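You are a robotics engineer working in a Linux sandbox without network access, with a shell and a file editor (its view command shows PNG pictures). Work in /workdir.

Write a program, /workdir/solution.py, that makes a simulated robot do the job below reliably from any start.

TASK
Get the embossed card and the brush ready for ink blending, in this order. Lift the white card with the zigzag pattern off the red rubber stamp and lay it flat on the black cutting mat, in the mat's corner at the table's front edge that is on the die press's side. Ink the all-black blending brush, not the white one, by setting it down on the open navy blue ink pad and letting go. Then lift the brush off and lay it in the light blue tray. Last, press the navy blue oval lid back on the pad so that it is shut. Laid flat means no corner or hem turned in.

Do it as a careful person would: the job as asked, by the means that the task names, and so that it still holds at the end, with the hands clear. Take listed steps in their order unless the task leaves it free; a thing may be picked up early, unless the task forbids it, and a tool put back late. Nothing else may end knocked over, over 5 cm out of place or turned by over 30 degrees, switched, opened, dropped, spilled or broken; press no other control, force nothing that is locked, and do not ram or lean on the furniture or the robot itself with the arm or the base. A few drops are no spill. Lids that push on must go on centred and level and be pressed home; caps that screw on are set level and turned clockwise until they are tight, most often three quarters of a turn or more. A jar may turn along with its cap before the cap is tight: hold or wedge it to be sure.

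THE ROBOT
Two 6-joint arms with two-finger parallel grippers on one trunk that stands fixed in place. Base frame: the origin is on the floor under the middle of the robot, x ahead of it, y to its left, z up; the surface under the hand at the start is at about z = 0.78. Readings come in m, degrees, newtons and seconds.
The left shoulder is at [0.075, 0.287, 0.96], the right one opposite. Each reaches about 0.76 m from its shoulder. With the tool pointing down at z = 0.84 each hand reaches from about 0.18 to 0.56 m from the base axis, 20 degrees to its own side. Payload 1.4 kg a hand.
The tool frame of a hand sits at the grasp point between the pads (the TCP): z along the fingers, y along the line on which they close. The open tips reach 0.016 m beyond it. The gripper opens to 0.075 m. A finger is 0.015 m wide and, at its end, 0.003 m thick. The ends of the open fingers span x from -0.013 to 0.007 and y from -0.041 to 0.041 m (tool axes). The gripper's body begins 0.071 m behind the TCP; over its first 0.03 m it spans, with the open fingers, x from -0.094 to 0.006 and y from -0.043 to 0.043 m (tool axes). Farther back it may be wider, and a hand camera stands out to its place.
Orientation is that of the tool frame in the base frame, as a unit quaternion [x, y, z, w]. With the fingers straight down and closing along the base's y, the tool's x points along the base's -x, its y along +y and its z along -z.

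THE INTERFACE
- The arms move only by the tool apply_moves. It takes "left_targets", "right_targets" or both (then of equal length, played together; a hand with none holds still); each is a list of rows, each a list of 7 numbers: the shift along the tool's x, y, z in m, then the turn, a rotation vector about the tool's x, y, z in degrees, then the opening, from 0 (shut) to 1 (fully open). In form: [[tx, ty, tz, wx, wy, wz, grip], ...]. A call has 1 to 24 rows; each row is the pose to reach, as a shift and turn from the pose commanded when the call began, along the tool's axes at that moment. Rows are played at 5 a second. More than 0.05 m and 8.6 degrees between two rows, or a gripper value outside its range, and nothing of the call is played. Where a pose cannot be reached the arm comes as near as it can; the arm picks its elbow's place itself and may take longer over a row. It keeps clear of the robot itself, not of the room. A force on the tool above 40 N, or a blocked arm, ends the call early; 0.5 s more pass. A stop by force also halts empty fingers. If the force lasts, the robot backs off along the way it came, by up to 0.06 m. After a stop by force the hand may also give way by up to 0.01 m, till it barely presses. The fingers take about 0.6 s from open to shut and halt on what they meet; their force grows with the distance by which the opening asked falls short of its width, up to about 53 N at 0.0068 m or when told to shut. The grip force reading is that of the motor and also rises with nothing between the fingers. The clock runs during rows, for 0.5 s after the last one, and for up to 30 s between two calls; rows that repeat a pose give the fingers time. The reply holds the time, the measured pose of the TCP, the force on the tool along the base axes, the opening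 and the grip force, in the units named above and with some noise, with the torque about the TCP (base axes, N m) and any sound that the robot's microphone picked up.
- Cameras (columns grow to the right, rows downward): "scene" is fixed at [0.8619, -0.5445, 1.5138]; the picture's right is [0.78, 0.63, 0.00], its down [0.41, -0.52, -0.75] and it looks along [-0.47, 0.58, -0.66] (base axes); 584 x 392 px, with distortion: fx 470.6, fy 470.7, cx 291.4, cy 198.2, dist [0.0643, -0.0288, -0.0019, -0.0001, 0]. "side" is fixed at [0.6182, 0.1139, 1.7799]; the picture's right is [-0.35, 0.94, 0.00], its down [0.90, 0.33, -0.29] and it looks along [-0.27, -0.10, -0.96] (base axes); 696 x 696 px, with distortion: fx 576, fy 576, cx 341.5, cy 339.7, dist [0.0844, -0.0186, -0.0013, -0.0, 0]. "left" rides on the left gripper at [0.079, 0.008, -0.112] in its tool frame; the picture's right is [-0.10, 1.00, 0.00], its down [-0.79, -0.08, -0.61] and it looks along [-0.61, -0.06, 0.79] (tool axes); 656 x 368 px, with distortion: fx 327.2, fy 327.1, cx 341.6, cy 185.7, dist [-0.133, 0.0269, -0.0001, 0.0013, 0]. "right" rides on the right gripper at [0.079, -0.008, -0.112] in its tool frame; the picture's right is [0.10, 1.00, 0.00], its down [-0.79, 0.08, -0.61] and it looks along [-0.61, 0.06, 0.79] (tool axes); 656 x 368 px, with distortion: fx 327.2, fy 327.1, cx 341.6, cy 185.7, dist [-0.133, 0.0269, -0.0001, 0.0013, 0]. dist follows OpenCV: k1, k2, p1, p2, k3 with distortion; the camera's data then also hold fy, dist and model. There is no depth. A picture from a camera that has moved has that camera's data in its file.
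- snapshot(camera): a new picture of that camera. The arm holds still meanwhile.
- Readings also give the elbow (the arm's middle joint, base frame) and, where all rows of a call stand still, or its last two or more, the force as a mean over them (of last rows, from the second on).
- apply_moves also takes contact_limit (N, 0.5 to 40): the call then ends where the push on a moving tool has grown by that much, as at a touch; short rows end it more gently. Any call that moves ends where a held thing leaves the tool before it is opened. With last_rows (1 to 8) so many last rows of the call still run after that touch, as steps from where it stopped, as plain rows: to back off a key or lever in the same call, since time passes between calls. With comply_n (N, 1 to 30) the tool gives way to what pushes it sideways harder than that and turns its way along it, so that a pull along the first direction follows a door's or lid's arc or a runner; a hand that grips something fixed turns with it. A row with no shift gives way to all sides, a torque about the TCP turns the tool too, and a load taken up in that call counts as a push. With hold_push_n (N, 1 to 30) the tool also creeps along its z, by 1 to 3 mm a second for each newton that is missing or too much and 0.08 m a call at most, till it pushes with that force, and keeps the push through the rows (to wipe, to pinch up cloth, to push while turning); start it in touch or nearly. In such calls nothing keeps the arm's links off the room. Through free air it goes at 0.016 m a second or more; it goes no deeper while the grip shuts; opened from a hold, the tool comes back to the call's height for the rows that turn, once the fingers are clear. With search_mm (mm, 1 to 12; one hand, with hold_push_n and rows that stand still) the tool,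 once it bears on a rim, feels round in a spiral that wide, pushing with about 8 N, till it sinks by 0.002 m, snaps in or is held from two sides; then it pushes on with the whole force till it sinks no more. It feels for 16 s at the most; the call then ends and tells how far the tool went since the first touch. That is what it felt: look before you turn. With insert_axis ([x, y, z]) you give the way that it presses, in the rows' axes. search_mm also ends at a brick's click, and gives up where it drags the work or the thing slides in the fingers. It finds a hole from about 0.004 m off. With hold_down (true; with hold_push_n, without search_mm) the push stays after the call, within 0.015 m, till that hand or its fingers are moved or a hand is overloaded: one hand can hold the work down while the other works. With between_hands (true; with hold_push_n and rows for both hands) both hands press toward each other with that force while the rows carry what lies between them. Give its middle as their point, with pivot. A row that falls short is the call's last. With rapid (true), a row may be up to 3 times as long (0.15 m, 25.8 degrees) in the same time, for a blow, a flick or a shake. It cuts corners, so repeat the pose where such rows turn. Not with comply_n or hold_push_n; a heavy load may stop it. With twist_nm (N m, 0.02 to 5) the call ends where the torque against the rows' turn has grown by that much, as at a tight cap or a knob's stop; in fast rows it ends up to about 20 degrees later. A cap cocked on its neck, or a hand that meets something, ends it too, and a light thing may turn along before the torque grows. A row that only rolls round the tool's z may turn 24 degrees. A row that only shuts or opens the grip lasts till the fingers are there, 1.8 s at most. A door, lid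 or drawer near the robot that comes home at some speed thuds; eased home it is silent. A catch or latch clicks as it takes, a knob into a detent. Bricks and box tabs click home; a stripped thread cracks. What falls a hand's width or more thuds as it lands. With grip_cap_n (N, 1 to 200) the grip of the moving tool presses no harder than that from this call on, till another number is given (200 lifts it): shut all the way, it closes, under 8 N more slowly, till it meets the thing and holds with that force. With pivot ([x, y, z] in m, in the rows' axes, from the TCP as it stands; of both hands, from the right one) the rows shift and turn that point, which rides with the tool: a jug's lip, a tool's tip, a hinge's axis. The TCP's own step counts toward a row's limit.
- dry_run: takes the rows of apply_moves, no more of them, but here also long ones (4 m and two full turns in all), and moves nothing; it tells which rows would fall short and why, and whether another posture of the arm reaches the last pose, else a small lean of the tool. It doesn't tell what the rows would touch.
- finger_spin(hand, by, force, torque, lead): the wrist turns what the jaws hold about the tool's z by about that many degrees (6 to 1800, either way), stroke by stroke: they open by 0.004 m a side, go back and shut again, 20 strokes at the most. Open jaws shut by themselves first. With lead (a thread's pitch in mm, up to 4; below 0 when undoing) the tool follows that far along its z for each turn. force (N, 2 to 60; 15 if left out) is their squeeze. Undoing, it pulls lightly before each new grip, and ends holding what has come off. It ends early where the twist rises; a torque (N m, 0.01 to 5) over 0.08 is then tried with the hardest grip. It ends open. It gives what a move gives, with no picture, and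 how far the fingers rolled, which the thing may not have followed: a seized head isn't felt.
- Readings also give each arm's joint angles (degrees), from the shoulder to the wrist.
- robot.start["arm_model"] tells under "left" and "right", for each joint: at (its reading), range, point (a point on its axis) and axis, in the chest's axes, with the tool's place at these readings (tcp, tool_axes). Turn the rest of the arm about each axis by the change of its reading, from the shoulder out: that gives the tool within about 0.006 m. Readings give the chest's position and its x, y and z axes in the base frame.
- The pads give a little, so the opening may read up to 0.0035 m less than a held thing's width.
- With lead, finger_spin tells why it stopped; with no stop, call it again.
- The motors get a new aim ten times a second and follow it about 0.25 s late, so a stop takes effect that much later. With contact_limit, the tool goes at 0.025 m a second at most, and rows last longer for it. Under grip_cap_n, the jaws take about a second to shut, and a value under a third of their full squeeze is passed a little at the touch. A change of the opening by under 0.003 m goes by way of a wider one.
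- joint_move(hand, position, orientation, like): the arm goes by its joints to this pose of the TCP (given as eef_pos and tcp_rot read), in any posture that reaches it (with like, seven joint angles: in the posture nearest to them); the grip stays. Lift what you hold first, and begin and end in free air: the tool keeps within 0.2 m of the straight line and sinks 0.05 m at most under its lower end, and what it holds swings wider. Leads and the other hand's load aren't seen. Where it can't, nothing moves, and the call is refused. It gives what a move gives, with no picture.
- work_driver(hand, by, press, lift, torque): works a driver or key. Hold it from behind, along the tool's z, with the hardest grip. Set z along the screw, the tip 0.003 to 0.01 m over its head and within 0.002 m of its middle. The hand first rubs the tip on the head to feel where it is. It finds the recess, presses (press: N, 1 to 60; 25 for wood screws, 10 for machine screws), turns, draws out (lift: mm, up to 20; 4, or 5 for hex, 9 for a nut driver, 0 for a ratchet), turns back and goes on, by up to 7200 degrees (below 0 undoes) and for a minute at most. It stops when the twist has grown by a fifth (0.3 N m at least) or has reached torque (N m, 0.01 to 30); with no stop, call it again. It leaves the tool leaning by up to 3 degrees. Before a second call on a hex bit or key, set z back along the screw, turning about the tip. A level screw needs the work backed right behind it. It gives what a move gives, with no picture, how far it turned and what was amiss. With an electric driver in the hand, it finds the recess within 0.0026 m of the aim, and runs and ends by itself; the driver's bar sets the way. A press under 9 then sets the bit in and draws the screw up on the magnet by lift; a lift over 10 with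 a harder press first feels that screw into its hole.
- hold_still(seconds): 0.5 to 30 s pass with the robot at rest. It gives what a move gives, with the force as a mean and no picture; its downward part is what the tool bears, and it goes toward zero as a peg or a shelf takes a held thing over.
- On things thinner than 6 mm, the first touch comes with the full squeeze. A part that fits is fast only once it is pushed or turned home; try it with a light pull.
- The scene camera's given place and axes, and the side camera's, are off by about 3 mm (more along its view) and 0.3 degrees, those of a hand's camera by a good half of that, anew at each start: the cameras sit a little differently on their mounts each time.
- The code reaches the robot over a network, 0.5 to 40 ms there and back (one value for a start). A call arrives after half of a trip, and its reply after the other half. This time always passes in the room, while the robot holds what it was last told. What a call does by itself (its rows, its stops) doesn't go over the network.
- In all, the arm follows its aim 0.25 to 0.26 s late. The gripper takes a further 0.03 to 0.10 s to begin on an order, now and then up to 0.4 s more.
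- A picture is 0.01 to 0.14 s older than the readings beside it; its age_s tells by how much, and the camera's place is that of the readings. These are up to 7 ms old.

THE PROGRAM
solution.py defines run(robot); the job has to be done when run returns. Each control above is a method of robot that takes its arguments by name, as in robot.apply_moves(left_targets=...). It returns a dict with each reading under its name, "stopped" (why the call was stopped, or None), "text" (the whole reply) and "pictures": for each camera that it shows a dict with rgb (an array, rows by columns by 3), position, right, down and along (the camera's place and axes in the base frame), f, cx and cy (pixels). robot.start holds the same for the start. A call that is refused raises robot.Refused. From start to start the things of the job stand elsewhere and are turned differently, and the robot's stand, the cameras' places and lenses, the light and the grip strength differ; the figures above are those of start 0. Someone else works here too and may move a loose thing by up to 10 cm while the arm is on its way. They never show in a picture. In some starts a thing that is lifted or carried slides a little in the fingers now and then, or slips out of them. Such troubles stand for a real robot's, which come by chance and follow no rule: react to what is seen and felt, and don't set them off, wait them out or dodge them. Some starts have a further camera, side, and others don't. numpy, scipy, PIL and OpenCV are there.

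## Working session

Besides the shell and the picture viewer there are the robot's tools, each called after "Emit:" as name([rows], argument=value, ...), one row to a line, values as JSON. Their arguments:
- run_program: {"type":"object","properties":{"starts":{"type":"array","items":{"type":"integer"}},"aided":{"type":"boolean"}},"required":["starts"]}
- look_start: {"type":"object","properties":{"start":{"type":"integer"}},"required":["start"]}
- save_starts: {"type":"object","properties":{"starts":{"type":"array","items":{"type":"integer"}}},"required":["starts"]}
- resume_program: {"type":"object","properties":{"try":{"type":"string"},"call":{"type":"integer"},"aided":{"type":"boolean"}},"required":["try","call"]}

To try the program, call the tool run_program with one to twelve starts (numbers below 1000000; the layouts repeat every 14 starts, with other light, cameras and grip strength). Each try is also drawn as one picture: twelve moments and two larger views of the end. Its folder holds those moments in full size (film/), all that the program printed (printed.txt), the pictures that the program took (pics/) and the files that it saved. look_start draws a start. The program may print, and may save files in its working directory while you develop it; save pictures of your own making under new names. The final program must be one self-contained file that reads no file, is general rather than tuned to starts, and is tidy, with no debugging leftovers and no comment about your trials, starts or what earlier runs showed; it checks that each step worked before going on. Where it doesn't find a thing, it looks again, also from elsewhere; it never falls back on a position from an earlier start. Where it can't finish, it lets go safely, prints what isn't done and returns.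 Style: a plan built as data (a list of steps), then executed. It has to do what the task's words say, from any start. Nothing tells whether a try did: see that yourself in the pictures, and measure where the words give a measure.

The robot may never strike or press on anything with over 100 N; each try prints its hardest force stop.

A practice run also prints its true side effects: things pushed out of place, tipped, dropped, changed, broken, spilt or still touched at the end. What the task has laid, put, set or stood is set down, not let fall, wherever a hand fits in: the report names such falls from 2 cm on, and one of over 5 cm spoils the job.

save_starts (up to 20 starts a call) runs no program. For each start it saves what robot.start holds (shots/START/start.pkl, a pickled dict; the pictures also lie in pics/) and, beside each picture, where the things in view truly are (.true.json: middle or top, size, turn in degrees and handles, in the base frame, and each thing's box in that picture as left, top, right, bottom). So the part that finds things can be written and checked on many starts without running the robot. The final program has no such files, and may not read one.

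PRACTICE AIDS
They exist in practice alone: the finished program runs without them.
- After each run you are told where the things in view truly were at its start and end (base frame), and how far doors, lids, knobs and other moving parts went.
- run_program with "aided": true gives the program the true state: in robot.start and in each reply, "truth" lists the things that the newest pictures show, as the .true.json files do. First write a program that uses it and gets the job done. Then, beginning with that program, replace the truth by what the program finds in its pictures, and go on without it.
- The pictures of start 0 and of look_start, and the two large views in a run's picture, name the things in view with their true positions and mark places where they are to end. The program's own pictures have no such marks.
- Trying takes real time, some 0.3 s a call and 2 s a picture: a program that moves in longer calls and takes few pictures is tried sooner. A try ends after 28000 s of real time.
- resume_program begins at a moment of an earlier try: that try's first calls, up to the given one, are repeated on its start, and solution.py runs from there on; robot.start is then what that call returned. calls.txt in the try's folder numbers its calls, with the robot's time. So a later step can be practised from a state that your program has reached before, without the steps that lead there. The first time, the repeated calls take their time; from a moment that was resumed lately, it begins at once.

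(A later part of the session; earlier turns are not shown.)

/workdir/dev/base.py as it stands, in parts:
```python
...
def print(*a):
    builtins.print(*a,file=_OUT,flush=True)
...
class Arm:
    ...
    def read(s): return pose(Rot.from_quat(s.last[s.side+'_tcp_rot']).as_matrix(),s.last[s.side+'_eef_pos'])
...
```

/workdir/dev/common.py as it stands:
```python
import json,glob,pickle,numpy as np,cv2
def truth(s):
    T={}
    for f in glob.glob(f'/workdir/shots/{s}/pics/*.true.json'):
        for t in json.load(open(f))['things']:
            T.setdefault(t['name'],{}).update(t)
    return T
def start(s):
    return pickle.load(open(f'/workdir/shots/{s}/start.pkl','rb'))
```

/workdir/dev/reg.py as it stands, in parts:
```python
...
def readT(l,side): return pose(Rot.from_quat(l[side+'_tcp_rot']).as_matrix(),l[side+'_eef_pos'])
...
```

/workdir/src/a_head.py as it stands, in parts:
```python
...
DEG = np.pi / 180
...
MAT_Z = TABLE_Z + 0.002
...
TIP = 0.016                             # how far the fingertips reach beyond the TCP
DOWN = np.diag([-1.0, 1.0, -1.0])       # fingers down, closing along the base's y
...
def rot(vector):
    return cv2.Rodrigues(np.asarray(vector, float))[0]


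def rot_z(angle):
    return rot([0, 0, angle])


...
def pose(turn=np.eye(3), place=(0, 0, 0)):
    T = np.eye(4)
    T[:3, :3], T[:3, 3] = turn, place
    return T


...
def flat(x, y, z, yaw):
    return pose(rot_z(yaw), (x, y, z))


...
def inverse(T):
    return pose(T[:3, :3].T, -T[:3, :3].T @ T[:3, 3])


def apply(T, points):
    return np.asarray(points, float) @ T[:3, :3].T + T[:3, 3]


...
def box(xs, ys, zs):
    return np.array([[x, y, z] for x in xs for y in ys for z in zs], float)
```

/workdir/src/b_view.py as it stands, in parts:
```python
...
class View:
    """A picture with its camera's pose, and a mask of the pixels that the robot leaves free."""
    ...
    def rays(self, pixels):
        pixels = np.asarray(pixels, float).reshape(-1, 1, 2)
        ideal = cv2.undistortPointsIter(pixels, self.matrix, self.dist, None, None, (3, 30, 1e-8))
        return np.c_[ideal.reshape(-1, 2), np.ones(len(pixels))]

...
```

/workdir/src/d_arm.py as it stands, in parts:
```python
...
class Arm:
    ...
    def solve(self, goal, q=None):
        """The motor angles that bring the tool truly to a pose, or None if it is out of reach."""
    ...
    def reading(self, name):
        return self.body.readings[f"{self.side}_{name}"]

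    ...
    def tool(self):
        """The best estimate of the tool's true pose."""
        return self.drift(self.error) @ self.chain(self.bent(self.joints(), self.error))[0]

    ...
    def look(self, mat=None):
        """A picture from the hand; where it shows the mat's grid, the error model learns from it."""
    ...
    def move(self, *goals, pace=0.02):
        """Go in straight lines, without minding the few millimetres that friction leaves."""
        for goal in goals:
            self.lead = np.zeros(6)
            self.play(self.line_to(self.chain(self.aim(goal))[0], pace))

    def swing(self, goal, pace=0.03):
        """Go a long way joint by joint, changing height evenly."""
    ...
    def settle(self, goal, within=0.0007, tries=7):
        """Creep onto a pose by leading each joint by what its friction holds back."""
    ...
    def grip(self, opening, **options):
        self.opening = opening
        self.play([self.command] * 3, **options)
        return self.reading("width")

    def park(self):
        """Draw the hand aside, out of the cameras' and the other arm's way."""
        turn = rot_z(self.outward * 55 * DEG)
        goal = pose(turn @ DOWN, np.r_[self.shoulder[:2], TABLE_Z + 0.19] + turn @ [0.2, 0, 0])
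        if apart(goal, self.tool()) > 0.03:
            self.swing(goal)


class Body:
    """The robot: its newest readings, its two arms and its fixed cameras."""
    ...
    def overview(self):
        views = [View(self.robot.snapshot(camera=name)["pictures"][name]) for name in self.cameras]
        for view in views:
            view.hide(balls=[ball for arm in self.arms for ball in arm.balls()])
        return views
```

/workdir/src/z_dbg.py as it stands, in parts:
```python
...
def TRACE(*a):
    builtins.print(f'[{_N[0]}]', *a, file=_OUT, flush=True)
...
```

Emit:
run_program(starts=[1], aided=true)

```text
start 1: the program ran to its end; ended at 65 s after 58 calls; force stops 0; side effects: none; picture: runs/005_start1/film.png
truly, at the start (base frame, m): zigzag card middle [0.742, 0.069, 0.789], its own corners [[0.654, 0.069, 0.789], [0.72, -0.016, 0.788], [0.831, 0.07, 0.789], [0.764, 0.155, 0.789]], 100% lying open; near left corner of the cutting mat top [0.555, 0.105, 0.782], turned -90.0 degrees; blending brush middle [0.245, 0.132, 0.792], turned -43.0 degrees; ink pad middle [0.401, -0.035, 0.787], turned 96.0 degrees; powder tray top [0.332, -0.323, 0.783], turned -167.0 degrees; ink pad lid middle [0.26, -0.1, 0.786], turned -90.0 degrees; powder tray middle [0.332, -0.323, 0.791], turned -167.0 degrees; heat tool switch middle [0.517, -0.178, 0.838], slid to 0.0 (shut 0.0, open 0.01); heat tool middle [0.546, -0.122, 0.808], turned 62.0 degrees; heat tool stand middle [0.543, -0.129, 0.793], turned to -0.0 degrees (shut 0.0, open 80.0); clear press plate middle [0.485, 0.318, 0.781], turned -88.0 degrees; opal powder jar middle [0.675, -0.218, 0.799], turned -152.0 degrees
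truly, at the end (base frame, m): zigzag card middle [0.752, 0.066, 0.789], its own corners [[0.664, 0.064, 0.789], [0.733, -0.02, 0.788], [0.841, 0.069, 0.789], [0.772, 0.153, 0.789]], 100% lying open; near left corner of the cutting mat top [0.555, 0.105, 0.782], turned -90.0 degrees; blending brush middle [0.245, 0.132, 0.792], turned -43.0 degrees; ink pad middle [0.401, -0.035, 0.787], turned 96.0 degrees; powder tray top [0.332, -0.323, 0.783], turned -167.0 degrees; rubber background stamp middle [0.727, 0.122, 0.785], turned -83.0 degrees; cutting mat middle [0.706, -0.102, 0.781], turned -90.0 degrees; jar lid middle [0.839, -0.039, 0.787], turned -90.0 degrees; graph paper middle [0.702, -0.128, 0.783], its own corners [[0.63, 0.025, 0.783], [0.574, -0.237, 0.783], [0.774, -0.28, 0.783], [0.83, -0.019, 0.783]], 100% lying open; heat tool middle [0.546, -0.121, 0.808], turned 67.0 degrees; heat tool stand middle [0.543, -0.128, 0.793], turned to -0.0 degrees (shut 0.0, open 80.0); opal powder jar middle [0.675, -0.218, 0.799], turned -152.0 degrees; powder tray middle [0.332, -0.323, 0.791], turned -167.0 degrees; ink pad lid middle [0.854, 0.248, 0.794], turned -68.0 degrees; heat tool switch middle [0.52, -0.178, 0.838], slid to 0.0 (shut 0.0, open 0.01); embossing ink pad middle [0.854, 0.247, 0.789], turned -68.0 degrees
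truly, parts that move: heat tool switch slides from 0 (shut) to 10 (open) mm: 0 at the start, 0 to 0 on the way, 0 at the end; heat tool stand turns from 0 (shut) to 80 (open) degrees: -0 at the start, -0 to -0 on the way, -0 at the end
```

```bash
cd /workdir/dev; R=$(ls -d ../runs/* | tail -1); cut -c1-220 $R/out.txt; ls $R/pics/*.png | xargs -n1 basename | tr '\n' ' '
```

```text
[3] look left [0.4733 0.146  0.9053] grid [-4.  -4.8  2.4] [1.79 3.1  1.86] off [-0.  -0.1  0.1  3.6  0.8  1.8] mnt [-0.  -0.  -0.4]
[5] look left [0.4993 0.1394 0.8839] grid [ 0.4 -1.2 -0.4] [-0.06  0.16  0.11] off [ 0.1 -0.1 -0.   4.   0.7  2. ] mnt [-0.6 -0.7 -0.1]
[7] look left [0.5607 0.1423 0.8836] grid [ 0.6 -0.3  0.3] [-0.09 -0.06  0.06] off [ 0.1 -0.1 -0.1  4.2  0.7  2.1] mnt [ 0.2 -0.1  0. ]
[9] look left [0.6213 0.0896 0.8853] grid [ 0.9 -1.1 -0.7] [-0.15  0.    0.06] off [ 0.2 -0.3 -0.2  4.5  0.7  2.3] mnt [-0.1 -0.6 -0.4]
[12] look left [0.6669 0.0189 0.8593] grid [ 0.2 -0.2  0.3] [-0.   -0.01 -0.05] off [ 0.2 -0.4 -0.1  4.5  0.6  2.3] mnt [ 0.  -0.9  0. ]
[12] above tip [-18.2  -1.5  56.3] 0.0241 [[0.654, 0.069, 0.789], [0.72, -0.016, 0.788], [0.831, 0.07, 0.789], [0.764, 0.155, 0.789]]
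[13]   settle 0 [-2.2  0.1 -8.2] [ 0.8  1.2 -0.1] [-0.15  0.7  -0.3  -0.15  0.2  -0.22] [-3.9, 1.3, 3.8]
[14]   settle 1 [-3.6  2.5 -6. ] [ 1.3  1.1 -0.3] [ 0.15  1.6  -1.09  1.27  0.2   0.22] [2.1, -1.6, 1.4]
[15]   settle 2 [-2.7  3.4 -7.1] [ 1.   0.9 -0.2] [ 0.15 -0.7   0.3   1.5   0.2  -0.37] [4.7, -3.9, -0.4]
[16]   settle 3 [-3.   0.9 -7.8] [ 1.1  1.5 -0.2] [-0.15 -0.7   1.47 -0.15 -0.2  -0.86] [6.8, -5.5, -1.5]
[17]   settle 4 [-2.2  2.2 -7.4] [0.2 0.6 0.1] [ 0.15  0.7  -0.3   1.43 -0.33 -0.95] [3.5, -2.1, 0.2]
[18]   settle 5 [-2.1  3.6 -6.1] [ 0.7  0.9 -0. ] [ 0.15  0.98  0.47 -0.15 -0.33  0.22] [6.4, -3.6, 0.6]
[19]   settle 6 [-3.9  2.5 -4.8] [ 1.4  1.6 -0. ] [-0.15  0.98  1.23  0.15 -0.44 -0.22] [3.8, -3.3, 3.1]
[20] look left [0.6744 0.0161 0.8234] grid [ 0.2 -0.2  0.5] [-0.   -0.06 -0.02] off [ 0.2 -0.3 -0.1  4.6  0.6  2.2] mnt [-0.  -0.9 -0.1]
[20] low tip [-10.2  -4.6  20.6] 0.0241 [[0.654, 0.069, 0.789], [0.72, -0.016, 0.788], [0.831, 0.07, 0.789], [0.764, 0.155, 0.789]]
[21]   settle 0 [ -5.7   3.5 -18.6] [ 1.7  2.6 -0. ] [-0.15  0.98 -0.3   0.15 -0.44 -0.22] [-6.1, 4.1, 5.1]
[22]   settle 1 [ -7.7   4.7 -16. ] [ 2.   2.4 -0.2] [-0.15  2.35 -0.56  1.5  -0.51  0.22] [-2.6, 2.3, 7.4]
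[23]   settle 2 [ -8.3   7.2 -16. ] [ 2.7  3.4 -0.1] [ 0.15  2.64  1.06  1.5  -0.51 -0.22] [-1.6, 2.3, 7.0]
[24]   settle 3 [ -9.3   5.1 -15.6] [ 3.   3.7 -0.2] [-0.15  2.77  2.    1.5  -0.51 -0.61] [3.9, -3.3, 7.8]
[25]   settle 4 [ -8.6   6.6 -16. ] [ 2.9  3.9 -0.1] [ 0.15  3.06  2.    1.5   0.2  -1.  ] [3.3, -2.9, 7.1]
[26]   settle 5 [ -8.8   5.6 -15.7] [ 2.9  4.  -0.2] [ 0.15  3.38  2.    1.5   0.2  -1.19] [-6.2, 4.3, 8.9]
[27]   settle 6 [ -7.7   7.2 -15.4] [ 2.7  3.7 -0.1] [ 0.15  3.5   2.    1.5  -0.2  -1.2 ] [-4.7, 2.8, 9.6]
[28] look left [0.6811 0.0119 0.8206] grid [ 0.1 -0.   1.3] [-0.05 -0.09 -0.01] off [ 0.2 -0.1 -0.   4.5  0.6  2.2] mnt [-0.  -1.2  0.3]
[28] down tip [-2.7 -9.2 18.1] 0.0241 [[0.654, 0.069, 0.789], [0.72, -0.016, 0.788], [0.831, 0.07, 0.789], [0.764, 0.155, 0.789]]
[29]   settle 0 [ -8.5   7.1 -17.2] [ 2.2  3.6 -0.3] [-0.15  3.5  -0.3   1.5  -0.2  -1.2 ] [-6.3, 4.6, 6.8]
[30]   settle 1 [ -5.8   6.  -18.7] [1.6 2.2 0.5] [-0.32 -0.7   1.43  1.5  -0.69 -1.2 ] [3.2, -2.3, 2.6]
[31]   settle 2 [ -4.6   2.5 -14.6] [ 2.3  2.5 -0.5] [-0.39  0.7   1.73  1.5   0.2   0.22] [-4.7, 2.5, 4.4]
[32] look left [0.6859 0.017  0.8183] grid [ 0.1 -0.2  0.2] [-0.03 -0.05 -0.01] off [ 0.2 -0.  -0.   4.5  0.7  2.2] mnt [-0.1 -1.2  0. ]
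[32] in -0.004 tip [ 1.7 -3.9 15.6] 0.0241 [[0.654, 0.069, 0.789], [0.72, -0.016, 0.788], [0.831, 0.07, 0.789], [0.764, 0.155, 0.789]]
[33]   settle 0 [-2.7 -1.8 -9.3] [ 0.5  0.7 -0.2] [-0.39  0.7  -0.3   1.5  -0.2  -0.22] [4.9, -2.5, 1.0]
[34]   settle 1 [-3.1  0.1 -8.2] [-0.1  1.1 -0.4] [ 0.15  1.77 -0.82  1.5  -0.2  -0.22] [1.3, -2.4, 1.4]
[35]   settle 2 [-2.9  1.5 -7. ] [ 0.2  1.7 -0.5] [ 0.15  1.77  0.3   1.5  -0.96  0.22] [1.2, -0.8, 2.9]
[36] look left [0.6908 0.0195 0.8107] grid [-0.3  0.6  0.2] [ 0.03 -0.03 -0.01] off [ 0.2  0.3 -0.1  4.5  0.6  2.1] mnt [ 0.  -1.3  0.1]
[36] in 0.003 tip [ 6.2 -0.7  7.9] 0.0238 [[0.655, 0.068, 0.789], [0.722, -0.017, 0.787], [0.832, 0.07, 0.789], [0.766, 0.155, 0.789]]
[37]   settle 0 [-1.9  0.4 -7.3] [-0.2  1.1 -0.6] [-0.15  1.77 -0.3   1.5  -0.96  0.22] [-8.7, 5.2, 3.9]
[38]   settle 1 [-2.4  0.8 -6.9] [ 0.1  1.  -0.4] [-0.28  1.77  0.61  1.5  -1.2   0.5 ] [-0.2, -1.5, 3.9]
[39]   settle 2 [-2.4  0.2 -8.9] [0.7 1.2 0. ] [-0.34 -0.7   1.69  1.5  -1.2   0.68] [6.4, -4.5, -1.0]
[40] look left [0.6953 0.0207 0.812 ] grid [-0.2  0.1 -0.4] [ 0.03  0.01 -0.02] off [ 0.2  0.3 -0.2  4.5  0.6  2.1] mnt [-0.  -1.3 -0. ]
[40] in 0.008 tip [10.5  0.3  9.1] 0.0239 [[0.658, 0.066, 0.794], [0.725, -0.018, 0.783], [0.835, 0.068, 0.79], [0.768, 0.152, 0.8]]
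[41]   settle 0 [-0.   1.1 -8.1] [ 0.5  0.3 -0.1] [-0.34  0.7  -0.3   1.5  -1.2   0.68] [-11.1, 7.4, 4.4]
[42]   settle 1 [-3.8  2.7 -6.5] [1.  1.1 0.3] [-0.41  1.81 -0.87 -0.15 -1.2  -0.22] [-9.9, 4.5, 4.5]
[43]   settle 2 [-2.6  5.  -5.3] [0.4 1.7 0.4] [ 0.15  1.88  0.3   0.59  0.2  -0.22] [-11.0, 8.4, 6.3]
[44] look left [0.7004 0.0166 0.809 ] grid [-0.3  0.4  0.2] [ 0.   -0.02 -0.03] off [ 0.2  0.5 -0.3  4.5  0.6  2.1] mnt [ 0.1 -1.3 -0. ]
[44] in 0.013 tip [15.9 -3.7  6.2] 0.0239 [[0.663, 0.061, 0.797], [0.733, -0.02, 0.783], [0.84, 0.07, 0.79], [0.77, 0.151, 0.809]]
[48] look left [0.6978 0.0193 0.8042] grid [-0.3  0.3  0. ] [-0.   -0.01 -0.02] off [ 0.2  0.7 -0.3  4.5  0.6  2.1] mnt [ 0.1 -1.4  0.1]
[48] shut tip [12.9 -0.8  1.2] 0.0 [[0.664, 0.064, 0.789], [0.733, -0.02, 0.788], [0.841, 0.069, 0.789], [0.772, 0.153, 0.789]]
[50] look left [0.6949 0.0233 0.8195] grid [-0.3  0.1 -0.3] [ 0.02  0.03 -0.01] off [ 0.2  0.7 -0.4  4.4  0.6  2.1] mnt [ 0.  -1.4  0.1]
[50] up1 tip [ 9.4  3.5 16.5] 0.0 [[0.664, 0.064, 0.789], [0.733, -0.02, 0.788], [0.841, 0.069, 0.789], [0.772, 0.153, 0.789]]
[52] look left [0.6956 0.0234 0.8581] grid [-0.2  0.  -0.3] [ 0.01  0.03 -0.01] off [ 0.2  0.6 -0.5  4.4  0.6  2.1] mnt [-0.  -1.4  0.2]
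[52] up2 tip [10.   3.8 55. ] 0.0 [[0.664, 0.064, 0.789], [0.733, -0.02, 0.788], [0.841, 0.069, 0.789], [0.772, 0.153, 0.789]]
[56] look left [0.6962 0.023  0.8915] grid [-0.  -0.1 -0.2] [ 0.01  0.02 -0.  ] off [ 0.2  0.6 -0.7  4.5  0.6  2.1] mnt [-0.1 -1.4  0.2]
[56] up3 tip [10.7  3.2 88.4] 0.0 [[0.664, 0.064, 0.789], [0.733, -0.02, 0.788], [0.841, 0.069, 0.789], [0.772, 0.153, 0.789]]
000_left.png 000_right.png 000_scene.png 000_side.png 004_left.png 006_left.png 009_left.png 011_left.png 015_left.png 025_left.png 034_left.png 039_left.png 044_left.png 048_left.png 053_left.png 054_side.png 055_scene.png 057_left.png 059_left.png 062_left.png 063_side.png 064_scene.png 066_left.png 067_side.png 068_scene.png 
```

```bash
cd /workdir/dev; python3 -c "
import cv2,numpy as np
R='../runs/005_start1/pics/'
a=cv2.imread(R+'054_side.png')[380:696,180:500]; b=cv2.imread(R+'055_scene.png')[130:392,200:520]
a=cv2.resize(a,(656,648),interpolation=cv2.INTER_CUBIC); b=cv2.resize(b,(791,648),interpolation=cv2.INTER_CUBIC)[:,60:716]
g=lambda x:(255*(x/255.)**0.65).astype(np.uint8)
cv2.imwrite('t.png',np.vstack([np.hstack([g(a),g(b)]),np.hstack([cv2.imread(R+'034_left.png'),cv2.imread(R+'053_left.png')])]))"
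```

```text
(no output)
```

View /workdir/dev/t.png

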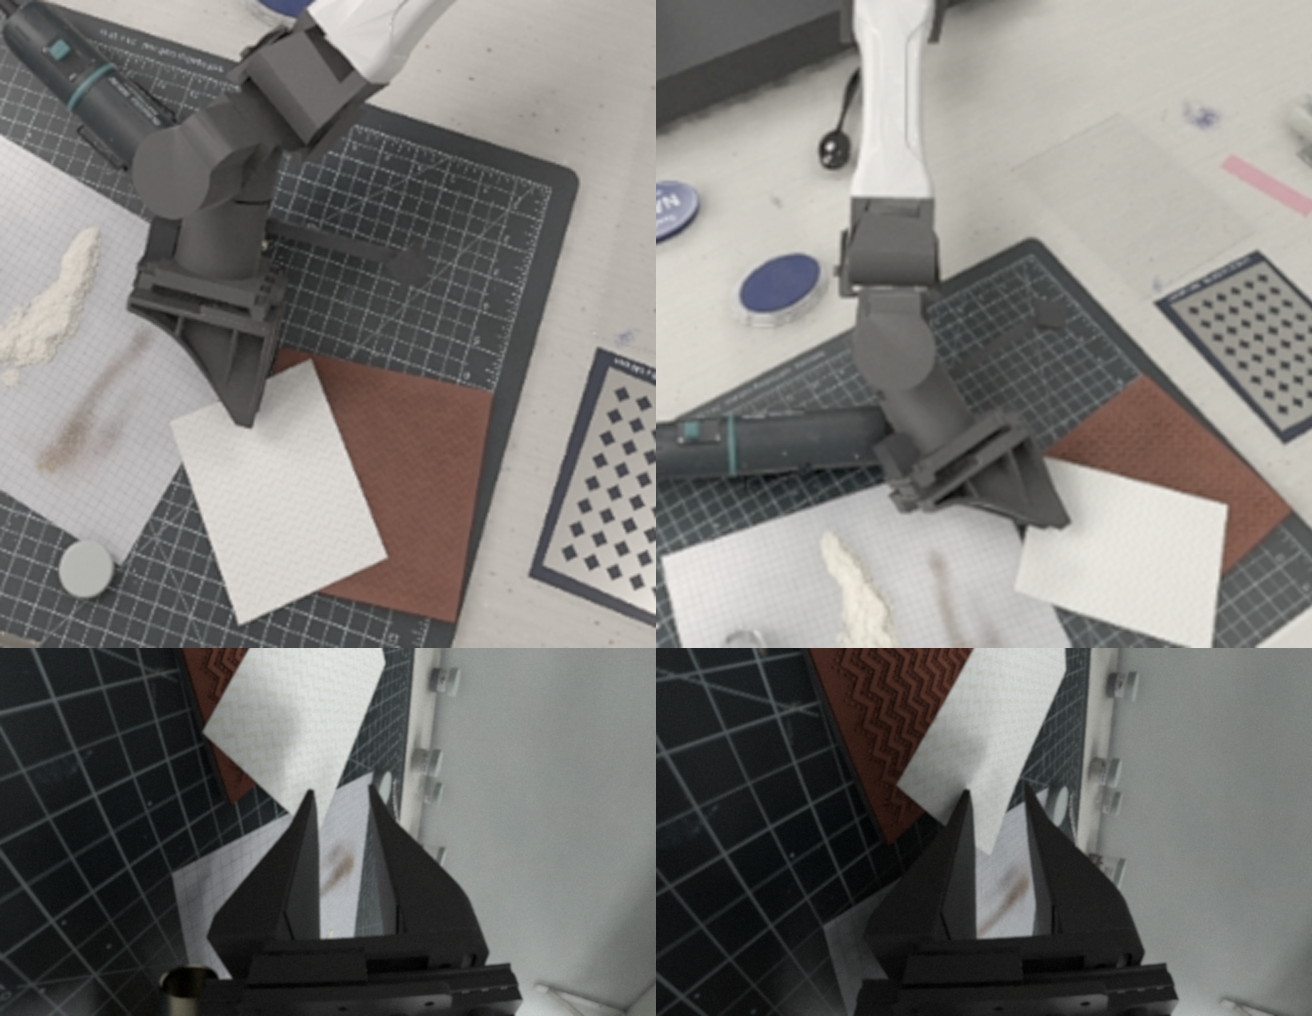

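```bash
cd /workdir/dev; python3 -c "
from common import *; from reg import *
np.set_printoptions(suppress=True,linewidth=200,precision=1)
for run in ('002_start0','003_start1','003_start3','003_start4'):
  st,L=pickle.load(open(f'../runs/{run}/log.pkl','rb'))
  for side in ('left','right'):
    E=[(l,r) for s,l,r in L if side in r['pictures']]
    m=np.percentile([r['pictures'][side]['rgb'].mean(2) for l,r in E],80,axis=0)
    l,r=E[0]; v=View(r['pictures'][side]); v.T=np.linalg.inv(readT(l,side))@v.T
    thr=(np.median(m[:100])+np.median(m[350:,300:400]))/2
    def on(uv,ax,val):
        d=v.rays(uv)@v.T[:3,:3].T; return (v.T[:3,3]+d*((val-v.T[ax,3])/d[:,ax])[:,None])*1000
    cx=int(v.K[0,2]); tips=[]
    for sg,sl in ((-1,slice(100,cx)),(1,slice(cx,600))):
        M=m[:,sl]<thr; top=100+np.argmax(M[100:].any(1)); tips.append([sl.start+np.nonzero(M[top+1])[0].mean(),top-.5])
        if run[-1]=='1' and side=='left':
            rows=top+np.array([2,6,12,20,30,45,60,80,100,125,140])
            lo=np.array([sl.start+np.nonzero(M[r])[0].min()-.5 for r in rows]); hi=np.array([sl.start+np.nonzero(M[r])[0].max()+.5 for r in rows])
            inner,outer=(hi,lo) if sg<0 else (lo,hi)
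            print('inner x,z',on(np.c_[inner,rows],1,sg*.0375)[:,[0,2]].T); print('outer y,z',on(np.c_[outer,rows],0,.003)[:,[1,2]].T)
    print(run,side,on(tips,2,.016)[:,:2].ravel(), st[side+'_width'])
"
```

```text
002_start0 left [  4.4 -38.8   4.4  40.3] 0.075
002_start0 right [  7.  -39.9   7.   39.3] 0.075
inner x,z [[  5.4   3.3   0.5  -3.8  -7.8 -12.3 -16.7 -22.2 -27.6 -33.9 -37.6]
 [ 17.5  17.4  16.4  16.   13.4   7.5   1.8  -5.8 -13.3 -22.4 -27.8]]
outer y,z [[-43.1 -43.8 -44.5 -45.8 -47.  -50.3 -54.3 -58.6 -62.9 -66.6 -66.9]
 [ 22.4  18.9  13.8   7.4  -0.  -10.  -18.8 -29.5 -39.1 -49.9 -55.8]]
inner x,z [[  7.7   6.    2.2  -1.5  -4.9 -10.6 -14.9 -19.8 -24.4 -29.4 -34.3]
 [ 13.9  13.5  14.8  13.9  10.8   7.    1.4  -6.5 -14.3 -24.  -28. ]]
outer y,z [[ 43.1  44.   45.   46.3  47.5  51.8  56.   60.4  64.1  64.8  64.7]
 [ 21.7  17.8  12.2   5.3  -2.6 -13.5 -23.2 -34.5 -44.3 -54.6 -60. ]]
003_start1 left [  7.7 -38.5   7.7  39.5] 0.075
003_start1 right [  4.6 -39.7   4.4  40. ] 0.075
003_start3 left [  3.7 -38.5   4.   40.2] 0.075
003_start3 right [  5.2 -39.5   5.   39.2] 0.075
003_start4 left [  5.4 -38.7   5.6  39.7] 0.0749
003_start4 right [  6.4 -40.6   6.4  39.5] 0.0749
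```

```bash
cd /workdir/dev; cat > t5.py <<'EOF'
exec(open('../src/a_head.py').read())
import itertools
zs=np.r_[16,15,13,10,7,3,0,-6,-12,-20,-31,-45,-56,-66]/1e3
xl=np.interp(-zs,np.array([-16,-13,-7.5,-1.8,6,13,28,56,66])/1e3,np.array([-4,-7,-12,-17,-22,-28,-38,-75,-80])/1e3)
th=np.interp(-zs,np.array([-16,0,12,31,45,66])/1e3,np.array([3,7,11,19,24,24])/1e3)
def hand(w,low):
    F=np.array([[x,low*(w/2+t),z] for z,l,t in zip(zs,xl,th) for x in np.linspace(l,.006,8)])
    B=box(np.linspace(-.094,.006,11),(low*.043,low*.02,0),(-.062,-.08,-.1))
    M=np.array([[-.044+.033*np.cos(a),.033*np.sin(a),z] for a in np.linspace(0,6.28,16) for z in (-.11,-.13,-.15,-.18,-.21)])
    C=np.vstack([box((.075,.09,.105),(-.006,.008,.022),(-.11,-.125,-.14)),box(np.linspace(0,.08,9),(-.006,.014),(-.12,-.135))])
    return F,np.vstack([B,M,C])
face=np.array([[x,0,z] for z in np.arange(.016,-.005,-.0005) for x in np.arange(-.03,.0061,.0005) if x>=np.interp(-z,-zs,xl)])
c0=np.array([.654,.069]); e=np.array([.066,-.085]); e/=np.linalg.norm(e); n=np.array([-e[1],e[0]])
St=inverse(flat(.727,.122,0,7*DEG)); Ht=inverse(flat(.546,-.122,.806,62*DEG))
def clear(P):
    s=apply(St,P); ds=np.linalg.norm(np.maximum(np.c_[np.abs(s[:,:2])-.076,s[:,2]-.789],0),axis=1).min()
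    h=apply(Ht,P); r=np.hypot(h[:,1],h[:,2])-np.interp(h[:,0],[.085,.1,.12,.138],[.026,.017,.016,.012]); dh=np.hypot(np.maximum(r,0),np.maximum(h[:,0]-.138,0)).min()
    return ds,dh
res=[]
for roll,head,slope,bank,w in itertools.product((90,-90),range(-30,61,5),(22,26,30,34,38,42,46),(-30,-20,-10,0,10,20,30),(.03,.05,.075)):
    R=rot_z(head*DEG)@rot([0,(slope-90)*DEG,0])@DOWN@rot_z((roll+bank)*DEG); low=-np.sign(R[2,1])
    F,B=hand(w,low); F=F@R.T;B=B@R.T; fc=(face+[0,low*w/2,0])@R.T
    dz=.7825-F[:24,2].min()
    if min(F[64:,2].min(),B[:,2].min())+dz<.7825+.005: continue
    hi=fc[:,2]+dz>.7882; lim=(fc[hi,:2]@n).max(); dep=fc[:,:2]@n-lim; area=(dep>0).sum()*.25
    if area<5: continue
    ctr=fc[dep>0,:2].mean(0)
    for s in (.06,.07,.08,.09,.1):
        off=np.r_[c0+e*(s-ctr@e)-n*lim,dz]; P=np.vstack([F,B])+off
        d=np.min([clear(P-np.r_[n*k,0]) for k in (0,.011)],0)
        res.append((roll,head,slope,bank,w,s,area,dep.max()*1e3,d[0]*1e3,d[1]*1e3))
res=np.array(res); np.set_printoptions(suppress=True,linewidth=200,precision=3)
for roll in (90,-90):
  for cl in (5,12):
    for w in (.03,.075):
        r=res[(res[:,0]==roll)&(res[:,8]>2.5)&(res[:,9]>cl)&(res[:,4]==w)]; print(r[np.argsort(-r[:,6])[:2]])
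EOF
python3 t5.py
```

```text
[[90.    40.    26.     0.     0.03   0.09  92.     6.041 36.924 10.039]
 [90.    40.    26.     0.     0.03   0.1   92.     6.041 45.511 19.095]]
[[90.    40.    26.     0.     0.075  0.08  92.     6.041 28.337 13.704]
 [90.    40.    26.     0.     0.075  0.09  92.     6.041 36.924 20.72 ]]
[[90.    40.    26.     0.     0.03   0.1   92.     6.041 45.511 19.095]
 [90.    40.    30.     0.     0.03   0.09  83.75   5.398 37.472 12.552]]
[[90.    40.    26.     0.     0.075  0.08  92.     6.041 28.337 13.704]
 [90.    40.    26.     0.     0.075  0.1   92.     6.041 45.511 28.634]]
[[-90.      0.     46.    -30.      0.03    0.09   57.      2.896  16.828   6.011]
 [-90.      0.     46.    -30.      0.03    0.1    57.      2.896  22.858   6.864]]
[[-90.      0.     46.    -30.      0.075   0.07   57.      2.896   7.66    9.747]
 [-90.      0.     46.    -30.      0.075   0.08   57.      2.896  12.6     8.998]]
[[-90.     60.     46.     20.      0.03    0.09   32.75    2.423  40.072  14.48 ]
 [-90.     60.     46.     20.      0.03    0.1    32.75    2.423  48.641  19.681]]
[[-90.     -5.     46.    -30.      0.075   0.09   38.25    2.17   13.134  12.749]
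 [-90.     -5.     46.    -30.      0.075   0.1    38.25    2.17   17.784  13.301]]
```

```bash
cd /workdir/src; cat > ../dev/e3.py <<'EOF'
def scoop_turn(heading, slope, roll):
    return rot_z(heading) @ rot([0, slope - np.pi / 2, 0]) @ DOWN @ rot_z(roll)
def run(robot):
    body = Body(robot); L, R = body.arms
    mat = flat(0.706, -0.102, MAT_Z, 0)
    R.park()
    for p, tilt, roll in [((0.48, 0.15, 0.90), 85, 0), ((0.5, 0.14, 0.89), 80, -60), ((0.56, 0.14, 0.89), 60, 0), ((0.62, 0.12, 0.88), 40, 90)]:
        L.swing(pose(scoop_turn(L.heading(p), tilt * DEG, roll * DEG), p)); L.look(mat)
    def show(tag):
        L.look(mat); TRACE(tag, 'tip', apply(L.tool(), tip).round(4), L.reading('width'), L.reading('contact_force'), SPY.truth['zigzag card']['own_corners'])
    L.grip(0)
    Rr = scoop_turn(-45 * DEG, 42 * DEG, np.pi / 2); low = -np.sign(Rr[2, 1]); tip = np.array([0, low * 0.003, TIP])
    at = lambda x, y, z: pose(Rr, np.array([x, y, z]) - Rr @ tip)
    L.swing(at(0.71, 0.085, 0.83)); L.settle(at(0.71, 0.085, 0.80)); L.settle(at(0.71, 0.085, 0.787), tries=3); show('touch')
    for k in (1, 2, 3, 4):
        L.settle(at(0.71 - 0.0125 * k, 0.085 + 0.005 * k, 0.788), tries=1); show('drag')
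    L.move(at(0.66, 0.105, 0.83)); show('up')
    c = np.array(SPY.truth['zigzag card']['own_corners']); e = c[3] - c[0]; e[2] = 0; e /= np.linalg.norm(e)
    w = 0.03; L.grip(w)
    heading = np.arctan2(e[1], e[0]) - np.pi / 2
    Rr = scoop_turn(heading, 24 * DEG, np.pi / 2)
    tip = np.array([0, low * (w / 2 + 0.003), TIP]); fw = rot_z(heading)[:, 0]
    edge = c[0] + 0.028 * e; edge[2] = MAT_Z; TRACE('edge', edge)
    at = lambda d, z: pose(Rr, edge + d * fw + [0, 0, z] - Rr @ tip)
    L.swing(at(-0.015, 0.04)); L.settle(at(-0.012, 0.012)); show('low')
    L.settle(at(-0.010, 0.0), tries=4); show('down')
    for d in (-0.003, 0.003, 0.008, 0.013, 0.018):
        L.settle(at(d, 0.0), tries=2); show(f'in {d}')
    body.overview()
    L.grip(0); show('shut')
    L.move(at(0.013, 0.03), pace=0.008); show('up1')
    L.move(at(0.013, 0.07), pace=0.008); show('up2'); body.overview()
EOF
cat a_head.py b_view.py d_arm.py ../dev/e3.py z_dbg.py > ../solution.py
```

```text
(no output)
```

Emit:
run_program(starts=[1], aided=true)

```text
start 1: the program crashed; ended at 18 s after 10 calls; force stops 0; side effects: none; picture: runs/006_start1/film.png
truly, at the start (base frame, m): zigzag card middle [0.742, 0.069, 0.789], its own corners [[0.654, 0.069, 0.789], [0.72, -0.016, 0.788], [0.831, 0.07, 0.789], [0.764, 0.155, 0.789]], 100% lying open; near left corner of the cutting mat top [0.555, 0.105, 0.782], turned -90.0 degrees; blending brush middle [0.245, 0.132, 0.792], turned -43.0 degrees; ink pad middle [0.401, -0.035, 0.787], turned 96.0 degrees; powder tray top [0.332, -0.323, 0.783], turned -167.0 degrees; ink pad lid middle [0.26, -0.1, 0.786], turned -90.0 degrees; powder tray middle [0.332, -0.323, 0.791], turned -167.0 degrees; heat tool switch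 middle [0.517, -0.178, 0.838], slid to 0.0 (shut 0.0, open 0.01); heat tool middle [0.546, -0.122, 0.808], turned 62.0 degrees; heat tool stand middle [0.543, -0.129, 0.793], turned to -0.0 degrees (shut 0.0, open 80.0); clear press plate middle [0.485, 0.318, 0.781], turned -88.0 degrees; opal powder jar middle [0.675, -0.218, 0.799], turned -152.0 degrees
truly, at the end (base frame, m): zigzag card middle [0.742, 0.069, 0.789], its own corners [[0.654, 0.069, 0.789], [0.72, -0.016, 0.788], [0.831, 0.07, 0.789], [0.764, 0.155, 0.789]], 100% lying open; near left corner of the cutting mat top [0.555, 0.105, 0.782], turned -90.0 degrees; blending brush middle [0.245, 0.132, 0.792], turned -43.0 degrees; ink pad middle [0.401, -0.035, 0.787], turned 96.0 degrees; powder tray top [0.332, -0.323, 0.783], turned -167.0 degrees; rubber background stamp middle [0.727, 0.122, 0.785], turned -83.0 degrees; lattice cover die middle [0.674, 0.312, 0.782], turned -94.0 degrees; die storage board middle [0.672, 0.312, 0.781], turned -92.0 degrees; clear press plate middle [0.485, 0.318, 0.781], turned -88.0 degrees; cutting mat middle [0.706, -0.102, 0.781], turned -90.0 degrees; ink pad lid middle [0.854, 0.248, 0.794], turned -68.0 degrees; embossing ink pad middle [0.854, 0.247, 0.789], turned -68.0 degrees; powder tray middle [0.332, -0.323, 0.791], turned -167.0 degrees; heat tool middle [0.546, -0.122, 0.808], turned 62.0 degrees; jar lid middle [0.839, -0.039, 0.787], turned -90.0 degrees; graph paper middle [0.702, -0.128, 0.783], its own corners [[0.63, 0.024, 0.783], [0.574, -0.237, 0.783], [0.774, -0.28, 0.783], [0.83, -0.019, 0.783]], 100% lying open
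truly, parts that move: heat tool switch slides from 0 (shut) to 10 (open) mm: 0 at the start, 0 to 0 on the way, 0 at the end; heat tool stand turns from 0 (shut) to 80 (open) degrees: -0 at the start, -0 to -0 on the way, -0 at the end
Traceback (most recent call last):
  File "solution.py", line 593, in run
    _run(SPY)
    ~~~~^^^^^
  File "solution.py", line 527, in run
    L.swing(at(0.71, 0.085, 0.83)); L.settle(at(0.71, 0.085, 0.80)); L.settle(at(0.71, 0.085, 0.787), tries=3); show('touch')
    ~~~~~~~^^^^^^^^^^^^^^^^^^^^^^^
  File "solution.py", line 449, in swing
    start, end = self.joints(), self.aim(goal)
                                ~~~~~~~~^^^^^^
  File "solution.py", line 432, in aim
    raise StepFailed(f"the {self.side} arm cannot reach {np.round(goal[:3, 3], 3)}")
<run_path>.StepFailed: the left arm cannot reach [0.703 0.092 0.843]
```

```bash
cd /workdir/dev; R=$(ls -d ../runs/* | tail -1); grep -v ' look ' $R/out.txt | cut -c1-220 ; ls $R/pics/*.png | xargs -n1 basename | tr '\n' ' '
```

```text
[10] Traceback (most recent call last):
  File "solution.py", line 593, in run
    _run(SPY)
    ~~~~^^^^^
  File "solution.py", line 527, in run
    L.swing(at(0.71, 0.085, 0.83)); L.settle(at(0.71, 0.085, 0.80)); L.settle(at(0.71, 0.085, 0.787), tries=3); show('touch')
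    ~~~~~~~^^^^^^^^^^^^^^^^^^^^^^^
  File "solution.py", line 449, in swing
    start, end = self.joints(), self.aim(goal)
                                ~~~~~~~~^^^^^^
  File "solution.py", line 432, in aim
    raise StepFailed(f"the {self.side} arm cannot reach {np.round(goal[:3, 3], 3)}")
<run_path>.StepFailed: the left arm cannot reach [0.703 0.092 0.843]

000_left.png 000_right.png 000_scene.png 000_side.png 004_left.png 006_left.png 009_left.png 011_left.png 
```

```bash
cd /workdir/dev; cat > off.py <<'EOF'
import glob,pickle,json,sys,time
for f in sorted(glob.glob('/workdir/src/[a-y]_*.py')): exec(compile(open(f).read(),f,'exec'))
from common import truth,start
np.set_printoptions(suppress=True,linewidth=200,precision=3)
def TRACE(*a): pass
class Fake:
    def __init__(s,n): s.start=start(n)
def loadv(f):
    d=pickle.load(open(f,'rb')); v=View.__new__(View); v.__dict__.update(d); v.rgb=cv2.imdecode(d['rgb'],1)
    v.free=np.unpackbits(d['free'])[:v.rgb[...,0].size].reshape(v.rgb.shape[:2])>0; return v
EOF
python3 -c "
from off import *
L=Body(Fake(1)).arms[0]
for roll,dh in ((0,0),(90,0),(90,-20),(90,20)):
  row=[]
  for slope in (24,30,35,40,45,50,60,70,80,90):
    R=rot_z(dh*DEG) @ rot([0, (slope-90)*DEG, 0]) @ DOWN @ rot_z(roll*DEG)
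    rs=[r for r in np.arange(.2,.8,.005) if all(L.solve(pose(R,np.array([.06+r,.3,z])-R@[0,0,TIP])) is not None for z in (.785,.815))]
    row.append((slope,round(float(min(rs)),3),round(float(max(rs)),3)))
  print(roll,dh,row)
"; cd ../src; sed -i 's/scoop_turn(-45 \* DEG, 42 \* DEG/scoop_turn(-40 * DEG, 33 * DEG/; s/L.swing(at(0.71, 0.085, 0.83))/L.swing(at(0.71, 0.085, 0.82))/' ../dev/e3.py; cat a_head.py b_view.py d_arm.py ../dev/e3.py z_dbg.py > ../solution.py
```

```text
0 0 [(24, 0.375, 0.745), (30, 0.33, 0.73), (35, 0.315, 0.715), (40, 0.295, 0.7), (45, 0.275, 0.68), (50, 0.25, 0.655), (60, 0.2, 0.615), (70, 0.2, 0.565), (80, 0.2, 0.52), (90, 0.2, 0.475)]
90 0 [(24, 0.435, 0.76), (30, 0.375, 0.75), (35, 0.335, 0.74), (40, 0.32, 0.725), (45, 0.305, 0.71), (50, 0.285, 0.695), (60, 0.24, 0.655), (70, 0.2, 0.61), (80, 0.2, 0.565), (90, 0.2, 0.52)]
90 -20 [(24, 0.435, 0.765), (30, 0.375, 0.755), (35, 0.345, 0.745), (40, 0.33, 0.735), (45, 0.315, 0.72), (50, 0.3, 0.7), (60, 0.255, 0.665), (70, 0.205, 0.62), (80, 0.2, 0.58), (90, 0.2, 0.535)]
90 20 [(24, 0.345, 0.725), (30, 0.29, 0.72), (35, 0.275, 0.705), (40, 0.265, 0.695), (45, 0.25, 0.68), (50, 0.235, 0.665), (60, 0.2, 0.625), (70, 0.2, 0.585), (80, 0.2, 0.545), (90, 0.2, 0.505)]
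```

Emit:
run_program(starts=[1], aided=true)

```text
start 1: the program ran to its end; ended at 68 s after 71 calls; force stops 0; side effects: card is still touched; picture: runs/007_start1/film.png
truly, at the start (base frame, m): zigzag card middle [0.742, 0.069, 0.789], its own corners [[0.654, 0.069, 0.789], [0.72, -0.016, 0.788], [0.831, 0.07, 0.789], [0.764, 0.155, 0.789]], 100% lying open; near left corner of the cutting mat top [0.555, 0.105, 0.782], turned -90.0 degrees; blending brush middle [0.245, 0.132, 0.792], turned -43.0 degrees; ink pad middle [0.401, -0.035, 0.787], turned 96.0 degrees; powder tray top [0.332, -0.323, 0.783], turned -167.0 degrees; ink pad lid middle [0.26, -0.1, 0.786], turned -90.0 degrees; powder tray middle [0.332, -0.323, 0.791], turned -167.0 degrees; heat tool switch middle [0.517, -0.178, 0.838], slid to 0.0 (shut 0.0, open 0.01); heat tool middle [0.546, -0.122, 0.808], turned 62.0 degrees; heat tool stand middle [0.543, -0.129, 0.793], turned to -0.0 degrees (shut 0.0, open 80.0); clear press plate middle [0.485, 0.318, 0.781], turned -88.0 degrees; opal powder jar middle [0.675, -0.218, 0.799], turned -152.0 degrees
truly, at the end (base frame, m): zigzag card middle [0.696, 0.088, 0.839], its own corners [[0.612, 0.075, 0.863], [0.678, 0.004, 0.816], [0.779, 0.101, 0.81], [0.714, 0.171, 0.861]], 97% lying open; near left corner of the cutting mat top [0.555, 0.105, 0.782], turned -90.0 degrees; blending brush middle [0.245, 0.132, 0.792], turned -43.0 degrees; ink pad middle [0.401, -0.035, 0.787], turned 96.0 degrees; powder tray top [0.332, -0.323, 0.783], turned -167.0 degrees; rubber background stamp middle [0.727, 0.122, 0.785], turned -84.0 degrees; lattice cover die middle [0.674, 0.312, 0.782], turned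 -94.0 degrees; die storage board middle [0.672, 0.312, 0.781], turned -92.0 degrees; cutting mat middle [0.706, -0.102, 0.781], turned -90.0 degrees; heat tool middle [0.546, -0.122, 0.808], turned 62.0 degrees; graph paper middle [0.702, -0.128, 0.783], its own corners [[0.63, 0.024, 0.783], [0.574, -0.237, 0.783], [0.774, -0.28, 0.783], [0.83, -0.019, 0.783]], 100% lying open; jar lid middle [0.839, -0.039, 0.787], turned -90.0 degrees; heat tool stand middle [0.543, -0.129, 0.793], turned to -0.0 degrees (shut 0.0, open 80.0); ink pad lid middle [0.854, 0.248, 0.794], turned -68.0 degrees; clear press plate middle [0.485, 0.318, 0.781], turned -88.0 degrees; embossing ink pad middle [0.854, 0.247, 0.789], turned -68.0 degrees
truly, parts that move: heat tool switch slides from 0 (shut) to 10 (open) mm: 0 at the start, 0 to 0 on the way, 0 at the end; heat tool stand turns from 0 (shut) to 80 (open) degrees: -0 at the start, -0 to -0 on the way, -0 at the end
```

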